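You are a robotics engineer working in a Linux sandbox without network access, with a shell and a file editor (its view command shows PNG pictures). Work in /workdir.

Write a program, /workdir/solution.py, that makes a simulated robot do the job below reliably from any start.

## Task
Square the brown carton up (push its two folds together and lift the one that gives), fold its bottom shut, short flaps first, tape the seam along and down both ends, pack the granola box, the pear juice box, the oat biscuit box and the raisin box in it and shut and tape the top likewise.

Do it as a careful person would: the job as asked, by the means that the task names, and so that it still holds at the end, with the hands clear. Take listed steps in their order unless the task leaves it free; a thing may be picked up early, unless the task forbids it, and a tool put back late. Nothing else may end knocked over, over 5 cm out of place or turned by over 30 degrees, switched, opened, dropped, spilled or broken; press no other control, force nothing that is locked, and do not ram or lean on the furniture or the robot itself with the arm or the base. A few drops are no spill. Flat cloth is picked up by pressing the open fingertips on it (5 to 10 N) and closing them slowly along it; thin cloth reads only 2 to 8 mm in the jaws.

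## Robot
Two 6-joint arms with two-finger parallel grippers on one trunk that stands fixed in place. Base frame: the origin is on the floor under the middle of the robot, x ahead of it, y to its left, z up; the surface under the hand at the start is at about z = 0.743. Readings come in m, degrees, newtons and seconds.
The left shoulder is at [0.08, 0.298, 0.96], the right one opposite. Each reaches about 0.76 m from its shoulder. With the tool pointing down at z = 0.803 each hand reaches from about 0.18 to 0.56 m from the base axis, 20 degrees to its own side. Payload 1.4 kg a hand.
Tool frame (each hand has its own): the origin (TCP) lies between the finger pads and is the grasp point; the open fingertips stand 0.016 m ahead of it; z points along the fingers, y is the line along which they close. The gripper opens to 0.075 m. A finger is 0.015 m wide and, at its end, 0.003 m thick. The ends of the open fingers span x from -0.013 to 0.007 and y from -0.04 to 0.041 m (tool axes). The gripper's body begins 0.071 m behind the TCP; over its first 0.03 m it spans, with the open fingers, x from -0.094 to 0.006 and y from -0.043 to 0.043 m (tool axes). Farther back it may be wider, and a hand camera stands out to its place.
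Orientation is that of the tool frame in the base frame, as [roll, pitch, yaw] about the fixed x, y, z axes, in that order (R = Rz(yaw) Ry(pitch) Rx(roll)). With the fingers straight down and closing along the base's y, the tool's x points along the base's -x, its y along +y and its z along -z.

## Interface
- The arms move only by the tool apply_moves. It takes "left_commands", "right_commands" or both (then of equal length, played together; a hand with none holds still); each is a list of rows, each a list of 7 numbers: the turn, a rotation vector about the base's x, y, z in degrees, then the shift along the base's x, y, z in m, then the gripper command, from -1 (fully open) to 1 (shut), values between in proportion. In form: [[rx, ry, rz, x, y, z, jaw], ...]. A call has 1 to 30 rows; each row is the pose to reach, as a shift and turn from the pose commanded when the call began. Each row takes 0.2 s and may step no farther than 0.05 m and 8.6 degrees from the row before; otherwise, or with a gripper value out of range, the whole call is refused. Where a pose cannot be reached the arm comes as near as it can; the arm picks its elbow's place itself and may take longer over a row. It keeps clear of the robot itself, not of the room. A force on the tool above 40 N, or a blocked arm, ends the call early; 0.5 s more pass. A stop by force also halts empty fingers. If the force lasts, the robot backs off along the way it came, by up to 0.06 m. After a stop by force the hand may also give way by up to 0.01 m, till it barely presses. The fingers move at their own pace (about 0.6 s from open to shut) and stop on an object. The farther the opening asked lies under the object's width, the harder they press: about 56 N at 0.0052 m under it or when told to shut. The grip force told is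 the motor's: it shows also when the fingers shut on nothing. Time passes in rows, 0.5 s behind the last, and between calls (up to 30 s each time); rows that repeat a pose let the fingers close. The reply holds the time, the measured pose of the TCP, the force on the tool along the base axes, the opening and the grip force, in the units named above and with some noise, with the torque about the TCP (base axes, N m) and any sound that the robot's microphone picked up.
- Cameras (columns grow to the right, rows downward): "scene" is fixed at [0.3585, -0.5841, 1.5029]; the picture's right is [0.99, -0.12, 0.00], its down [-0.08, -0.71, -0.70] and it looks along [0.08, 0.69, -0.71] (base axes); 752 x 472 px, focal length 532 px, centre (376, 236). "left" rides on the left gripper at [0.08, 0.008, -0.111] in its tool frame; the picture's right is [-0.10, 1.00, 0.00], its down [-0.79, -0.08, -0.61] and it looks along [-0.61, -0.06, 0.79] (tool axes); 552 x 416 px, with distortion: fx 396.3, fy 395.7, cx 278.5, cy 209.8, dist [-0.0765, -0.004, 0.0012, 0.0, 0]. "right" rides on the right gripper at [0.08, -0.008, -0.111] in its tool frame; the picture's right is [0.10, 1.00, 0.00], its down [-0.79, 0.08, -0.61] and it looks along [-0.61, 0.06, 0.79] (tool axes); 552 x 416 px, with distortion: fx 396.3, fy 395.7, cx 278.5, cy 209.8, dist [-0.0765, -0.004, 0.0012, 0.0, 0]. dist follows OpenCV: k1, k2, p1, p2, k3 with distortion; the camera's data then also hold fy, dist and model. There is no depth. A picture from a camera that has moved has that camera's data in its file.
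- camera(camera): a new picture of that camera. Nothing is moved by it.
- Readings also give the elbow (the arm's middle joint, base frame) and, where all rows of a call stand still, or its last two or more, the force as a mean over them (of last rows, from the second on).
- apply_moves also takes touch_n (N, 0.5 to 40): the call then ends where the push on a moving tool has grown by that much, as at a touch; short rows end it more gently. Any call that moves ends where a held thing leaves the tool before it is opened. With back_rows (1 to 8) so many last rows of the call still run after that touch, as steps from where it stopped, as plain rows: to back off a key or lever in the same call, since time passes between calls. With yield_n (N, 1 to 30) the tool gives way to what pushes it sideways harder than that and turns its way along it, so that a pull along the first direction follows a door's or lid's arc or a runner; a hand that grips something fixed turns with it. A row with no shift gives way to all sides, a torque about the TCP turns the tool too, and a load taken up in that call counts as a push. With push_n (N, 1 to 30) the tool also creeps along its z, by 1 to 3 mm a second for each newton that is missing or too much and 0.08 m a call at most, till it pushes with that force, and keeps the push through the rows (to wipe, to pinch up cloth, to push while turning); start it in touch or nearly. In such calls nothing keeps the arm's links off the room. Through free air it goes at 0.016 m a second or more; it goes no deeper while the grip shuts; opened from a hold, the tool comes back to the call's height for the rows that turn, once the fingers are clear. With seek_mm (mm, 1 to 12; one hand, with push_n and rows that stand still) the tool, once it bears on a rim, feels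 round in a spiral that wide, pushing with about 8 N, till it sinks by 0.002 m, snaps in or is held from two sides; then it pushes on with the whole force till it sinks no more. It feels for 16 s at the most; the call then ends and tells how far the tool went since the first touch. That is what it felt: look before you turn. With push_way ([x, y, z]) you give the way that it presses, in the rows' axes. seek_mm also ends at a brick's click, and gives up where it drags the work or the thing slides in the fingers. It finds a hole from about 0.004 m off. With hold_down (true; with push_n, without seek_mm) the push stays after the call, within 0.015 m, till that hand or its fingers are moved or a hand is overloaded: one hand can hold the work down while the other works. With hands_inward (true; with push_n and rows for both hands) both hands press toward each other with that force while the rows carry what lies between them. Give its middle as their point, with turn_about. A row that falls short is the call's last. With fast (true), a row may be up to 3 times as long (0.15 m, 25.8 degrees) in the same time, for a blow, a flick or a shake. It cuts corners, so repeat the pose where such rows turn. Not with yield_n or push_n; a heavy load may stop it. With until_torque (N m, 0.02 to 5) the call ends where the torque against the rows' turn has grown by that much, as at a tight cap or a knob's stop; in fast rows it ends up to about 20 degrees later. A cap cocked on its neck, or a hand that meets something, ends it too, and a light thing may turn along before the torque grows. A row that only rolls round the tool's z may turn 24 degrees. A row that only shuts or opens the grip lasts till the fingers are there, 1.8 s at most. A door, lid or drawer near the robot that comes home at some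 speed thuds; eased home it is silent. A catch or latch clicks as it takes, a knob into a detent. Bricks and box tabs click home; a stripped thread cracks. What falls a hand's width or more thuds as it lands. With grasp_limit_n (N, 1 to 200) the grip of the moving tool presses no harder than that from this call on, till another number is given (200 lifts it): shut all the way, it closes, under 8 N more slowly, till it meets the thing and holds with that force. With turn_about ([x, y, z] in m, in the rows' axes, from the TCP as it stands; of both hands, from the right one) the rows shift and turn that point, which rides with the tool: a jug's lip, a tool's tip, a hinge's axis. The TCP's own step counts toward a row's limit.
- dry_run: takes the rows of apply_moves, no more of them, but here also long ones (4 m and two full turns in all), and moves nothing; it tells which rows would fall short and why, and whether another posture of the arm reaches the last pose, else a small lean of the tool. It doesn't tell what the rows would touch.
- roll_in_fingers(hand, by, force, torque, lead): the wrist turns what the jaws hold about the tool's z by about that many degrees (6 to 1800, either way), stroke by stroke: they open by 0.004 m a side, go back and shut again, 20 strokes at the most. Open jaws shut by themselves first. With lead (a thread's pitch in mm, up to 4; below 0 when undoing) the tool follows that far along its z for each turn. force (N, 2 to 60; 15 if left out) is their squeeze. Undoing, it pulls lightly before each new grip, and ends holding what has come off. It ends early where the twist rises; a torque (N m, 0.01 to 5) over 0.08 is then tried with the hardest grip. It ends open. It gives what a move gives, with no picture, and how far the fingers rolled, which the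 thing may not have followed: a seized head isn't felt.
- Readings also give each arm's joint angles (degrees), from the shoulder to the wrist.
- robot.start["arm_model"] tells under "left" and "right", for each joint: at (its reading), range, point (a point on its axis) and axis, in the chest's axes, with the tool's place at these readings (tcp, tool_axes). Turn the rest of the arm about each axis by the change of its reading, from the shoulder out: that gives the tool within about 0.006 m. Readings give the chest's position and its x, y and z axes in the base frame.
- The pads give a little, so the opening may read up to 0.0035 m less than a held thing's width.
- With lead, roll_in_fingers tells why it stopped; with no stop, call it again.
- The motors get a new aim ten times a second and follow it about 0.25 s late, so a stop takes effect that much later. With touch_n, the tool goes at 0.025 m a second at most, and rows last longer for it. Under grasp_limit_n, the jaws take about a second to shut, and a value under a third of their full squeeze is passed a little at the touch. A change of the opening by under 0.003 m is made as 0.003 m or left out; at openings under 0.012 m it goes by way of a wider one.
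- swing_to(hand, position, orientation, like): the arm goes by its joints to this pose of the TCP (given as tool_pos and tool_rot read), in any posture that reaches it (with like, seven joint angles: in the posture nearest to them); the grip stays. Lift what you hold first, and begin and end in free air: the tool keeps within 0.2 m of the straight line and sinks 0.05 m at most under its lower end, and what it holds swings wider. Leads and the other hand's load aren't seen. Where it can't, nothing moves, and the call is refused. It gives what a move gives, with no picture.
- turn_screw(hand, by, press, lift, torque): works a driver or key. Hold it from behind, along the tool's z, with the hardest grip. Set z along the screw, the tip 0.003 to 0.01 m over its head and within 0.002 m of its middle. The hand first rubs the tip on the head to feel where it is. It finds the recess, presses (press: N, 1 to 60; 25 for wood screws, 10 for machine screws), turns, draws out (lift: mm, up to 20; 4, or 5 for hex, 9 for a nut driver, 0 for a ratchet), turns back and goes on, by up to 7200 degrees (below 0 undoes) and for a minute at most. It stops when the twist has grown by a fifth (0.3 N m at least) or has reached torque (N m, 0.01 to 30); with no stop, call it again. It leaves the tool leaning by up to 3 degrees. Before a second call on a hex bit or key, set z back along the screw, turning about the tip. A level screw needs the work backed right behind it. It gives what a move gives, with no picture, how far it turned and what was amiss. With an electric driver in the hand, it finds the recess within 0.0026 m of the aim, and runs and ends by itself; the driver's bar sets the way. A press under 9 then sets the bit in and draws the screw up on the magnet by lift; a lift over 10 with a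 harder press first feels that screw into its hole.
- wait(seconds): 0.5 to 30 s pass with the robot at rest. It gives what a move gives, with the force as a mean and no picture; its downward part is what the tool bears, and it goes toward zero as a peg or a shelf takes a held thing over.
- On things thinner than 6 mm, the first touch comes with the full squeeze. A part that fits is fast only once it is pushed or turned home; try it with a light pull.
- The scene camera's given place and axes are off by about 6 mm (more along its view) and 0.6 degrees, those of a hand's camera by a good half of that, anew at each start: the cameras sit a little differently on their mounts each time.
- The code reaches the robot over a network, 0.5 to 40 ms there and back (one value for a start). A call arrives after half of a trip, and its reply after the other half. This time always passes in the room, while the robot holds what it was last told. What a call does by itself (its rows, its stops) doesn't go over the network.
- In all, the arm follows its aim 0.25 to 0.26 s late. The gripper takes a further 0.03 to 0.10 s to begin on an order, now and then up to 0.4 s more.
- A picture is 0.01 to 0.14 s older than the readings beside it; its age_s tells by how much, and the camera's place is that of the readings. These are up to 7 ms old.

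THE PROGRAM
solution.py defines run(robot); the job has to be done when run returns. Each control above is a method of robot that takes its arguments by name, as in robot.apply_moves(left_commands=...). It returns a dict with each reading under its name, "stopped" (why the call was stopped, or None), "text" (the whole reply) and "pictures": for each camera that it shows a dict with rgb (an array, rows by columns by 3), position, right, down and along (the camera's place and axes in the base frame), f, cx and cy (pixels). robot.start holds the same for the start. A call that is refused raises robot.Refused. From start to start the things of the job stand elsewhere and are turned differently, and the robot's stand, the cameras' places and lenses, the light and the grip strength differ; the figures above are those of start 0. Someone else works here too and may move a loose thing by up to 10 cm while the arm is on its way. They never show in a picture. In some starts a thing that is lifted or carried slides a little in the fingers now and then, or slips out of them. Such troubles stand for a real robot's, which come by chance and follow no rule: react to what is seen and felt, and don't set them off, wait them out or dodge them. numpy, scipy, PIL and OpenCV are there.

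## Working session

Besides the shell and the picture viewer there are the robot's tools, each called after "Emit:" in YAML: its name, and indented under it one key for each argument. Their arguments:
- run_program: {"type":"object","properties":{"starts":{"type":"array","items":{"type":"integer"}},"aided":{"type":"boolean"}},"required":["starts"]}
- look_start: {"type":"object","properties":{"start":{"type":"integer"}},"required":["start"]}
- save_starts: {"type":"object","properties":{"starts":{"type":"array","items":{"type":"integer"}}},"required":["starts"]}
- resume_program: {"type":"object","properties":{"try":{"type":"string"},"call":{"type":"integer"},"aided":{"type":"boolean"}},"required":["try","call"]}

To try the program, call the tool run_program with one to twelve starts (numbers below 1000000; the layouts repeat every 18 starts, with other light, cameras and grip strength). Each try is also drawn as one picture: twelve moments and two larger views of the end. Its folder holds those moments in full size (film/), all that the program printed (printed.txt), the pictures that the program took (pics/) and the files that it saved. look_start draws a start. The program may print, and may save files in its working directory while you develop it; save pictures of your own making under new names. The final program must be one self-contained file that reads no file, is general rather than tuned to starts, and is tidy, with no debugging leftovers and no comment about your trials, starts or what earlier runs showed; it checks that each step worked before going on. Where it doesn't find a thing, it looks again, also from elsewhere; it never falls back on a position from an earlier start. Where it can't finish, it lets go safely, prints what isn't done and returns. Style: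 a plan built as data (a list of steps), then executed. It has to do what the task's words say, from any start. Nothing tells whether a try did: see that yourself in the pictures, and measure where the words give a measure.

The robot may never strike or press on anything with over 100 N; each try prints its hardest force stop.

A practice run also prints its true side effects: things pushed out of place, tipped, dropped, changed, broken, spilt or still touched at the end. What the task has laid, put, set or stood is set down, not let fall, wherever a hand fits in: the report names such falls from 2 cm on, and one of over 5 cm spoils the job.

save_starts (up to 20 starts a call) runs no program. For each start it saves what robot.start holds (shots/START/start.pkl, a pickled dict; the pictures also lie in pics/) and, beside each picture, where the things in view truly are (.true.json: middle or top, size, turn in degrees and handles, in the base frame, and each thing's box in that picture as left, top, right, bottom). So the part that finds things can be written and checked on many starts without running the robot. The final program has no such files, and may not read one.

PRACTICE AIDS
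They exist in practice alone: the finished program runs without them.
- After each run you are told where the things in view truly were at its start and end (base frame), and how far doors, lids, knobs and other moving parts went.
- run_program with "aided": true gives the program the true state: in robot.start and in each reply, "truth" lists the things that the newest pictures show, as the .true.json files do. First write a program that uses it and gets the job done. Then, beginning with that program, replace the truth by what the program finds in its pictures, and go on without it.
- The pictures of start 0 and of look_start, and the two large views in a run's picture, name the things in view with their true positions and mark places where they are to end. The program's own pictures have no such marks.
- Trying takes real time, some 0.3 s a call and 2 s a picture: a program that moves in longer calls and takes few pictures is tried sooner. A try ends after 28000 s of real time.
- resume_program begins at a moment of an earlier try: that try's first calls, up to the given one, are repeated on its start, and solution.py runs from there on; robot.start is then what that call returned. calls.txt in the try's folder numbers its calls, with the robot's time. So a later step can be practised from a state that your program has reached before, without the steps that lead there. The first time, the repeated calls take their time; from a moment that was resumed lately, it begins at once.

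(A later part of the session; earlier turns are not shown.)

```bash
cd /workdir && wc -l src/*
```

```text
   118 src/a_geometry.py
   355 src/b_arm.py
   193 src/c_view.py
   274 src/d_things.py
   110 src/e_carton.py
   147 src/f_bench.py
   102 src/g_shift.py
   168 src/h_square.py
   183 src/i_fold.py
   118 src/j_handle.py
   219 src/k_tape.py
   100 src/l_boxes.py
    56 src/m_station.py
   136 src/n_pack.py
    91 src/y_plan.py
  2370 total
```

```bash
cd /workdir && cat src/k_tape.py
```

```text
# ---------------------------------------------------------------- taping

GUN_LEAN, GUN_ROLL = vec(10, 0, -12, 22, 34, 10, -10, -25), vec(0, 0, 0, 0, 0, 180, 180, 180)
CARRYING = Grasp(vec(np.where(GUN_ROLL, -0.065, -0.08), HANDLE[1], 0.025), Ry(180 - GUN_LEAN) @ Rz(GUN_ROLL))
TAPING = Grasp(vec(-0.06, HANDLE[1], 0.025), Ry(170) @ Rz(180))     # the only one with which the roller gets round
HANGING = np.array([[0, 0, -1], [0, -1, 0], [-1, 0, 0]])            # the gun's axes over a seam that runs along y
TAPE_WIDTH = 0.048
TAPE_DOWN = 0.059                                                   # how far the roller goes down each end


def roller_at(carton, along, down, bearing, lean, force=0.0, gap=0.0):
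    """The aim for the roller on the seam; it lies off the carton by `bearing` from straight up."""
    normal = carton.R @ vec(0, sin(bearing), cos(bearing))
    spot = carton.at(0, along * (LENGTH + CARD) / 2, (HEIGHT + CARD) / 2 - down) + (ROLLER_RADIUS + gap) * normal
    return Aim(spot, carton.R @ Rx(lean) @ HANGING @ TAPING.R, -force * normal, TAPING.in_tool(ROLLER))


# The roller's way as (along, down, bearing, lean, force, gap). It eases off round the edges, where it would shoot ahead.
BEFORE_THE_END, IN_SIGHT = (-1, -0.04, -90, 28, 0, 0.04), (-0.5, 0, 0, 5, 0, 0.035)
UP_THE_END = [(-1, TAPE_DOWN, -90, 32, 5), (-1, 0.035, -90, 32, 5), (-1, 0.011, -90, 32, 4)]
ONTO_THE_TOP = [(-1, 0.003, -90, 32, 1), (-1, -0.008, -90, 32, 0)]
FIRST_HALF = [(-0.9, 0, 0, 30, 0, 0.008), (-0.9, 0, 0, 30, 3), (-0.88, 0, 0, 28, 7),
              (-0.7, 0, 0, 16, 7), (-0.45, 0, 0, 3, 7), (-0.2, 0, 0, 0, 7)]
SECOND_HALF = [(0.15, 0, 0, 0, 7), (0.42, 0, 0, -9, 7), (0.64, 0, 0, -26, 7)]
OFF_THE_TOP = [(0.8, 0, 0, -35, 7), (0.92, 0, 0, -42, 5), (0.96, 0, 0, -47, 0),
               (1, -0.004, 90, -52, 0, 0.012), (1, 0.02, 90, -52, 0, 0.014)]
DOWN_THE_END = [(1, down, 90, -52, 5.5) for down in (0.02, 0.04, TAPE_DOWN, 0.035, 0.008)]


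class Roller:
    """Runs the roller along the carton: it gives way across the surface and keeps to its line along it."""

    def __init__(self, bench):
        self.bench, self.point, self.felt, self.trim = bench, TAPING.in_tool(ROLLER), ZERO, ZERO

    def at(self, *mark, **how):
        return replace(roller_at(self.bench.carton, *mark, **how), point=self.point)

    def sight(self):
        """Find where the roller really hangs, by the orange tape on it; the left camera looks along the seam."""
        robot = self.bench.robot
        robot.move(step=0.015, turn=5, right=self.at(*IN_SIGHT))
        robot.settle('right')
        view = self.bench.glance((0.004, 1.5, 0.5, 0.1))[0][0]
        x, z = np.meshgrid(np.arange(-40, 41) * 0.002, np.arange(-25, 26) * 0.002)
        offsets = turned(self.bench.carton.R, vec(x, 0, z))
        orange = sample(view.tones, view.project(robot.place('right') + offsets))[..., 1:].sum(axis=-1) > 0.85
        orange &= z > -IN_SIGHT[-1]
        band = (np.abs(x) < TAPE_WIDTH / 2) & (np.abs(z) < ROLLER_RADIUS)
        beside = (np.abs(x) < TAPE_WIDTH / 2 + 0.01) & (np.abs(z + 0.005) < ROLLER_RADIUS + 0.005) & ~band
        match = cv2.filter2D(np.float32(orange), -1, np.float32(band) - beside) / band.sum()
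        print('      sight %.2f' % match.max(), x.ravel()[match.argmax()], z.ravel()[match.argmax()])
        if match.max() < 0.5:
            raise Failed('the roller is not in sight')
        self.point = self.point + offsets.reshape(-1, 3)[match.argmax()] @ robot.aim('right').R

    def go(self, *marks):
        aims = [self.at(*mark) for mark in marks]
        self.bench.robot.move(step=0.007, turn=5, right=[aim.shifted(self.felt + self.trim, aim.force) for aim in aims])

    def reaches(self, mark):
        """Go to a mark, and learn from where the roller gets to."""
        aim, normal = self.at(*mark), self.bench.carton.R @ Rx(-mark[2]) @ UP
        self.go(mark)
        miss = self.bench.robot.place('right') - aim.p - self.felt
        across = (miss @ normal) * normal
        roller_report(self, mark, miss)
        if norm(miss - across) > 0.016 or norm(across) > 0.03:
            self.trim = ZERO
            return False
        if norm(aim.force) > 4.5:
            self.felt = np.clip(self.felt + 0.6 * across, -0.02, 0.02)
        self.trim = self.trim - 0.6 * miss
        self.trim = self.trim - (self.trim @ normal) * normal
        return norm(across) < 0.016

    def run(self, marks):
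        """Where the roller catches or slips, it is brought to the mark without pressure and pressed on again."""
        for mark in marks:
            if not any(self.reaches(aim) and aim is mark for aim in (mark, mark, (*mark[:4], 0, 0.018), mark, mark)):
                raise Failed('the roller has left its line')


def seam_holds(bench, carton):
    """The room to spare for taping, and how the left hand holds the flaps down for each half of the seam."""
    robot, around = bench.imagined().robot, bench.surroundings(GUN)
    robot.arms['right'].carry(*load_of(GUN, TAPING))
    robot.arms['right'].opening = 0.0
    choices = [((0, 0.075), (-90, 55, 0), combinations((0, -15, 15, 30), (0, 10, -7), (0,)), FULL_OPENING,
                UP_THE_END[::2] + FIRST_HALF[1::2]),
               ((0.07, 0.05), (-150, 25, -70), combinations(range(-15, 61, 15), (0, 10, 20, -7), (0, 35, 70)), 0.0,
                SECOND_HALF[::2] + OFF_THE_TOP[2:4] + DOWN_THE_END[2:3])]
    shut, holds, least = around + carton.shut().blocks(), [], 1.0
    for spot, posture, changes, opening, marks in choices:
        robot.arms['left'].opening = opening
        aims = Aim(carton.at(*spot, HEIGHT / 2 + CARD), carton.R @ slant(*(vec(*changes) + posture).T))
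        way = [roller_at(carton, *mark) for mark in marks]
        spare = robot.comfort('left', [(aims, shut)] + [(aims, [], robot.arms['right'].joints(aim)[0]) for aim in way])
        best = np.argmax(np.minimum(spare, ENOUGH) - norm(vec(*changes)) / 10000)
        least = min(least, spare[best], robot.comfort('right', [(aim, around) for aim in way])[0])
        holds.append(aims[best])
    return least, holds


def room_to_tape(bench, carton):
    return seam_holds(bench, carton)[0]


def room_round_gun(bench, guns):
    """How far the gun would stay from all other things and from the table's edge at each of many poses."""
    parts = np.array([guns.place + turned(Rz(guns.yaw), part) for part in (HANDLE - 0.02 * EX, ROLL, ROLLER)])
    others = bench.surroundings(GUN)[1:] + [bench.carton.footprint()]
    return np.minimum(distance_to(others, parts) - 0.06, bench.from_edge(parts) - 0.01).min(axis=0)


def draw_gun_near(bench):
    """Slide the gun, with fingertips on its roll, to where its handle is easier to reach."""
    gun = bench.things[GUN]
    guns, top = replace(gun, place=gun.place + 0.07 * direction(np.arange(0, 360, 15))), gun.at(ROLL + 0.027 * UP)
    ease = np.max([ease_of(bench, 'right', guns, grasp) for grasp in CARRYING], axis=0)
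    goal = replace(gun, place=guns.place[np.argmax(np.minimum(ease, room_round_gun(bench, guns) + 0.03))])
    drag(bench, goal, 'right', Aim(top, slant(heading(top - ARM_BASE['right']), 50, 85)), 8)


def move_gun(bench, guns, merit):
    """Carry the gun to the best of many poses, among those that one grasp can bring it to."""
    for _ in range(3):
        if ease_of(bench, 'right', bench.things[GUN], CARRYING).max() < 0.004:
            draw_gun_near(bench)
    spare = np.array([np.minimum(now, ease_of(bench, 'right', guns, grasp) if now > 0 else 0 * merit)
                      for now, grasp in zip(ease_of(bench, 'right', bench.things[GUN], CARRYING), CARRYING)])
    score = np.where(spare > 0.003, merit + np.minimum(spare, 0.014) - np.abs(GUN_LEAN - 10)[:, None] / 20000, -np.inf)
    grasp, best = np.unravel_index(np.argmax(score), score.shape)
    if score.max() == -np.inf:
        raise Failed('there is no place for the tape gun')
    pick_up(bench, 'right', GUN, CARRYING[grasp])
    put_down(bench, 'right', CARRYING[grasp], Thing(GUN, guns.place[best], guns.yaw[best]))


def lay_gun_ready(bench):
    """Lay the gun where the right hand can take it for taping, out of the carton's way."""
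    if ease_of(bench, 'right', bench.things[GUN], TAPING)[0] < 0.002:
        x, y, yaw = combinations(np.arange(0.15, 0.6, 0.025), np.arange(-0.7, -0.25, 0.025), range(-10, 141, 10))
        guns = Thing(GUN, vec(x, y, bench.z), yaw)
        spare = np.minimum(ease_of(bench, 'right', guns, TAPING), room_round_gun(bench, guns))
        move_gun(bench, guns, np.where(spare > 0.003, np.minimum(spare, 0.014) - 0.02 * np.hypot(x - 0.4, y + 0.52), -np.inf))


def put_gun_back(bench):
    """Lay the gun where it was found, or as near to that as the arm reaches."""
    gun, home = bench.things[GUN], bench.gun_home
    if norm(gun.place - home.place) > 0.02 or abs(wrap(gun.yaw - home.yaw)) > 12:
        x, y, turn = combinations(np.arange(-10, 11) / 100, np.arange(-10, 11) / 100, range(-20, 21, 10))
        move_gun(bench, Thing(GUN, home.place + vec(x, y, 0), wrap(home.yaw + turn)), -2 * np.hypot(x, y) - np.abs(turn) / 500)


def tape_contrast(carton, views, marks):
    """How much less blue than the card beside them places on the seam look; -1 where no view shows them."""
    along, down, bearing = np.transpose(marks)
    normals = turned(carton.R, vec(0, sin(bearing), cos(bearing)))
    points = carton.at(vec(-0.04, -0.008, 0.008, 0.04)[:, None], along * (LENGTH + CARD) / 2, (HEIGHT + CARD) / 2 - down)
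    contrast = np.full(len(marks), -1.0)
    for view in views:
        tones = sample(view.tones, view.project(points))[..., 1:].sum(axis=-1)
        seen = view.shows(points).all(axis=0) & (np.sum(unit(view.place - points[1]) * normals, axis=-1) > 0.3)
        contrast = np.maximum(contrast, np.where(seen, vec(-0.5, 0.5, 0.5, -0.5) @ tones, -1))
    print('      contrast', *(contrast * 100).round().astype(int))
    return contrast


def check_tape(bench):
    """Look for bare places along the seam and down its left end."""
    views, _ = bench.look((0.01, 4, 0.5, 0.1), [bench.carton, bench.carton.sprung()], opening=0.0)
    marks = [(along, 0, 0) for along in np.linspace(-0.9, 0.9, 19)] + [(1, down, 90) for down in (0.015, 0.027, 0.04)]
    contrast = tape_contrast(bench.carton, views, marks)
    if np.any(contrast[contrast > -1] < 0.07):
        raise Failed('the seam is not taped all the way')


def tape_seam(bench):
    """Run the gun up the right end, along the seam and down the left end, while the left hand holds the flaps down.

    No camera sees the right end, so there the tape has to be heard coming off the roll.
    """
    bring_carton(bench, TAPING_PLACE, room_to_tape)
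    lay_gun_ready(bench)
    robot, carton = bench.robot, bench.carton
    both, edge = seam_holds(bench, carton)[1]
    pick_up(bench, 'right', GUN, TAPING)
    roller = Roller(bench)
    robot.travel(bench.obstacles(GUN), pace=0.8, right=roller.at(*BEFORE_THE_END))
    robot.travel(bench.obstacles(GUN), FULL_OPENING, left=both.shifted(0.08 * UP))
    robot.move(step=0.01, left=[both.shifted(0.025 * UP, -10 * UP), both.shifted(ZERO, -21 * UP)])
    bench.carton = carton.shut()
    roller.sight()
    robot.move(step=0.02, turn=5, right=[roller.at(*BEFORE_THE_END), roller.at(*UP_THE_END[0][:4], gap=0.03)])
    robot.settle('right')
    robot.heard = ''
    roller.run(UP_THE_END)
    bench.tape_begun |= robot.heard.count('rip') > 1
    if not bench.tape_begun:
        raise Failed('the tape does not take')
    roller.go(*ONTO_THE_TOP)
    roller.run(FIRST_HALF)
    robot.move(left=both.shifted(0.04 * UP))
    robot.travel(bench.obstacles(GUN), 0.0, left=edge.shifted(0.035 * UP))
    robot.move(step=0.01, left=[edge.shifted(0.004 * UP), edge.shifted(ZERO, -15 * UP)])
    roller.felt = roller.felt * UP
    roller.run(SECOND_HALF)
    roller.go(*OFF_THE_TOP)
    roller.run(DOWN_THE_END)
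    robot.move(step=0.012, right=roller.at(*DOWN_THE_END[-1][:4], gap=0.035))
    robot.move(left=edge.shifted(0.04 * UP))
    robot.travel(bench.obstacles(GUN), FULL_OPENING, left=bench.lookout('left', carton.centre, 45))
    put_down(bench, 'right', TAPING, bench.things[GUN])
    check_tape(bench)
    bench.tape_begun = False
```

```bash
cd /workdir && cat src/l_boxes.py src/m_station.py
```

```text
# ---------------------------------------------------------------- moving the boxes on the table

BOX_LEAN, BOX_OFFSET = combinations((0, 10, 20, 25, 30, 35, 40, 45), (-0.015, 0, 0.015))


def box_grasps(name):
    """Grasps across a box's width, the fingers leaning toward its x."""
    return Grasp(vec(BOX_OFFSET, 0, max(SIZE[name][2] - 0.008, 0.021)), Ry(180 - BOX_LEAN))


def both_ways(box):
    return [box, replace(box, yaw=box.yaw + 180)]


def ease_of_grasps(bench, box):
    return ease_of(bench, 'left', box, box_grasps(box.name))


def free_spots(bench, box, x, y, yaw):
    """How far a box would stay from all other things and from the table's edge at each of many poses."""
    along, across = combinations(np.linspace(-0.5, 0.5, 5), (-0.5, 0, 0.5))
    points = vec(x, y, bench.z + 0.01)[:, None] + turned(Rz(yaw)[..., None, :, :], vec(along, across, 0) * SIZE[box.name])
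    others = bench.surroundings(box.name)[1:] + [bench.carton.footprint()]
    return np.minimum(distance_to(others, points), 3 * bench.from_edge(points)).min(axis=-1)


def drags_for(bench, box):
    """Ways to slide a box with fingertips on its top, as (goal, hand, aim); first those that leave it easiest to grasp."""
    dip, roll, swivel = combinations((30, 40, 50, 60), (-70, -35, 0, 35, 70), (-20, 0, 20))
    obstacles, options = bench.obstacles(box.name), []
    for length, azimuth in zip(*combinations((0.04, 0.08, 0.12, 0.16, 0.2, 0.25), range(0, 360, 20))):
        shift = length * direction(azimuth)
        x, y, _ = (box.place + np.linspace(0, 1, 8)[:, None] * shift).T
        gaps = free_spots(bench, box, x, y, box.yaw)
        if gaps.min() < min(0.01, gaps[0] - 0.002) or gaps[-1] < 0.01:
            continue
        goal = replace(box, place=box.place + shift)
        merit = min(max(ease_of_grasps(bench, way).max() for way in both_ways(goal)), ENOUGH) - length / 100
        for hand in SIDE:
            outward = unit((box.place - ARM_BASE[hand]) * LEVEL)
            aims = Aim(box.at(SIZE[box.name] * (UP - 0.2 * outward @ Rz(box.yaw))), slant(heading(outward) + swivel, dip, roll))
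            spare = bench.robot.comfort(hand, [(aims.shifted(by), obstacles) for by in (0.04 * UP, ZERO, shift / 2, shift)], 0.0)
            best = np.argmax(np.minimum(spare, ENOUGH) + (dip - np.abs(roll) / 5 - np.abs(swivel)) / 10000)
            if spare[best] > 0.004:
                options.append((merit + min(spare[best], ENOUGH) + dip[best] / 10000, goal, hand, aims[best]))
    return [option[1:] for option in sorted(options, key=lambda option: -option[0])]


def drag(bench, goal, hand, aim, press=3):
    """Slide a thing to a goal with shut fingertips that press on its top at an aim."""
    robot, thing = bench.robot, bench.things[goal.name]
    shift = goal.place - thing.place
    start = aim.shifted(confirm(bench, hand, thing.name).place - thing.place)
    robot.travel(bench.obstacles(), 0.0, **{hand: start.shifted(0.04 * UP)})
    robot.settle(hand)
    robot.move(step=0.005, **{hand: [start.shifted(0.004 * UP), start.shifted(-0.002 * UP, -press * UP)]})
    robot.move(step=0.012, **{hand: aim.shifted(shift - 0.002 * UP, press * (unit(shift) / 3 - UP))})
    robot.move(**{hand: aim.shifted(shift + 0.04 * UP)})
    bench.things[thing.name] = goal
    look_at(bench, hand, thing.name)


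def carry_for(bench, box, suits):
    """How the left hand can carry a box to a place that suits, as (the box, grasp, goal); None where it cannot."""
    ease = [ease_of_grasps(bench, way) for way in both_ways(box)]
    x, y, aside = combinations(np.arange(0.2, 0.72, 0.025), np.arange(-0.15, 0.7, 0.02), range(-60, 91, 30))
    reach = vec(x, y, 0) - ARM_BASE['left'] * LEVEL
    gaps = free_spots(bench, box, x, y, heading(reach) + aside)
    merit = (3 * np.minimum(gaps, 0.04) + np.minimum(y, 0.27) - np.maximum(np.abs(norm(reach) - 0.42), 0.08)
             - np.abs(aside) / 2000 - 0.1 * norm(vec(x, y, bench.z) - box.place))
    for i in [i for i in np.argsort(-merit) if gaps[i] > 0.02][:400 if np.max(ease) > 0.004 else 0]:
        goal = Thing(box.name, vec(x[i], y[i], bench.z), heading(reach[i]) + aside[i])
        spare = np.minimum(ease, ease_of_grasps(bench, goal) - 0.005)
        if spare.max() > 0.004 and suits(goal):
            way, best = np.unravel_index(np.argmax(np.minimum(spare, ENOUGH) - np.abs(BOX_OFFSET) / 5 - BOX_LEAN / 30000), spare.shape)
            return both_ways(box)[way], box_grasps(box.name)[best], goal
    return None


def move_box(bench, name, suits):
    """Bring a box to where suits(box) holds, if possible within easy reach of the left hand; tells whether it is there."""
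    for _ in range(4):
        box = bench.things[name]
        if carry := carry_for(bench, box, suits):
            bench.things[name], grasp, goal = carry
            pick_up(bench, 'left', name, grasp)
            put_down(bench, 'left', grasp, goal)
            return True
        drags = drags_for(bench, box)
        within_grasp = max(ease_of_grasps(bench, way).max() for way in both_ways(box)) > 0.004
        chosen = next(itertools.chain((way for way in drags[:6] if suits(way[0]) or carry_for(bench, way[0], suits)),
                                      (way for way in drags[6:] if suits(way[0])), () if within_grasp else drags), None)
        if chosen is None:
            return False
        drag(bench, *chosen)
        if suits(bench.things[name]):
            return True
    return False


# ---------------------------------------------------------------- making room for a piece of work

def choose_station(bench, usual, room_for, stuck):
    """Where a piece of work is best done, and a test for whether a box hinders it there.

    usual is the (x, y, yaw) that suits the arms; room_for(bench, carton) gives the room that the work has to spare;
    stuck names the boxes for which there is no other place.
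    """
    carton, bare = bench.carton, bench.imagined()

    def hinders(station, spare, box, *others):
        gaps = [distance_to(box.blocks(), carton.toward(station, k, k).outline() + 0.02 * UP).min() for k in np.linspace(0, 1, 5)]
        return (min(gaps) < min(0.02, gaps[0] - 0.002)
                or room_for(bench.imagined(box, *others), station) < min(0.8 * spare, 0.012))

    options = [(0.08 + math.hypot(x, y) + 0.003 * abs(turn),
                replace(carton, place=vec(usual[0] + x, usual[1] + y, bench.z), yaw=usual[2] + turn))
               for x, y, turn in zip(*combinations(np.arange(-3, 5) * 0.03, np.arange(-5, 7) * 0.04, range(-30, 31, 10)))]
    least, best = math.inf, None
    for cost, station in [(0.0, carton)] + sorted(options, key=lambda option: option[0]):
        if cost > least or bare.free_round(station) < (0.005 if station is carton else 0.02):
            continue
        spare = room_for(bare, station)
        cost += 10 * max(0.0, 0.016 - spare)
        if spare > 0 and cost < least and (station is carton or two_tip_hold(bare, [station], 90)[0] > HOLDABLE):
            test = functools.partial(hinders, station, spare)
            cost += sum(math.inf if box.name in stuck else 0.07 for box in filter(test, bench.loose_boxes()))
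            if cost < least:
                least, best = cost, (station, test)
    if best is None:
        raise Failed('there is no place on the table for this work')
    return best


def clear_station(bench, usual, room_for, stuck=()):
    """Choose where to do a piece of work, and clear away the boxes that hinder it there."""
    (station, hinders), staying = choose_station(bench, usual, room_for, stuck), []
    for box in sorted(bench.loose_boxes(), key=hinders):
        if hinders(box, *staying) and not move_box(bench, box.name, lambda moved: not hinders(moved, *staying)):
            return clear_station(bench, usual, room_for, (*stuck, box.name))
        staying.append(bench.things[box.name])
    return station


def bring_carton(bench, usual, room_for):
    """Bring the carton to where a piece of work can be done."""
    station = clear_station(bench, usual, room_for)
    for shifts in itertools.count():
        near = miss_between(bench.carton, station) < 0.03
        if room_for(bench, bench.carton) > (0.0 if near or shifts > 3 else 0.012) and (near or shifts):
            return
        if shifts > 4:
            raise Failed('the carton does not get to where there is room')
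        shift_carton(bench, station)
```

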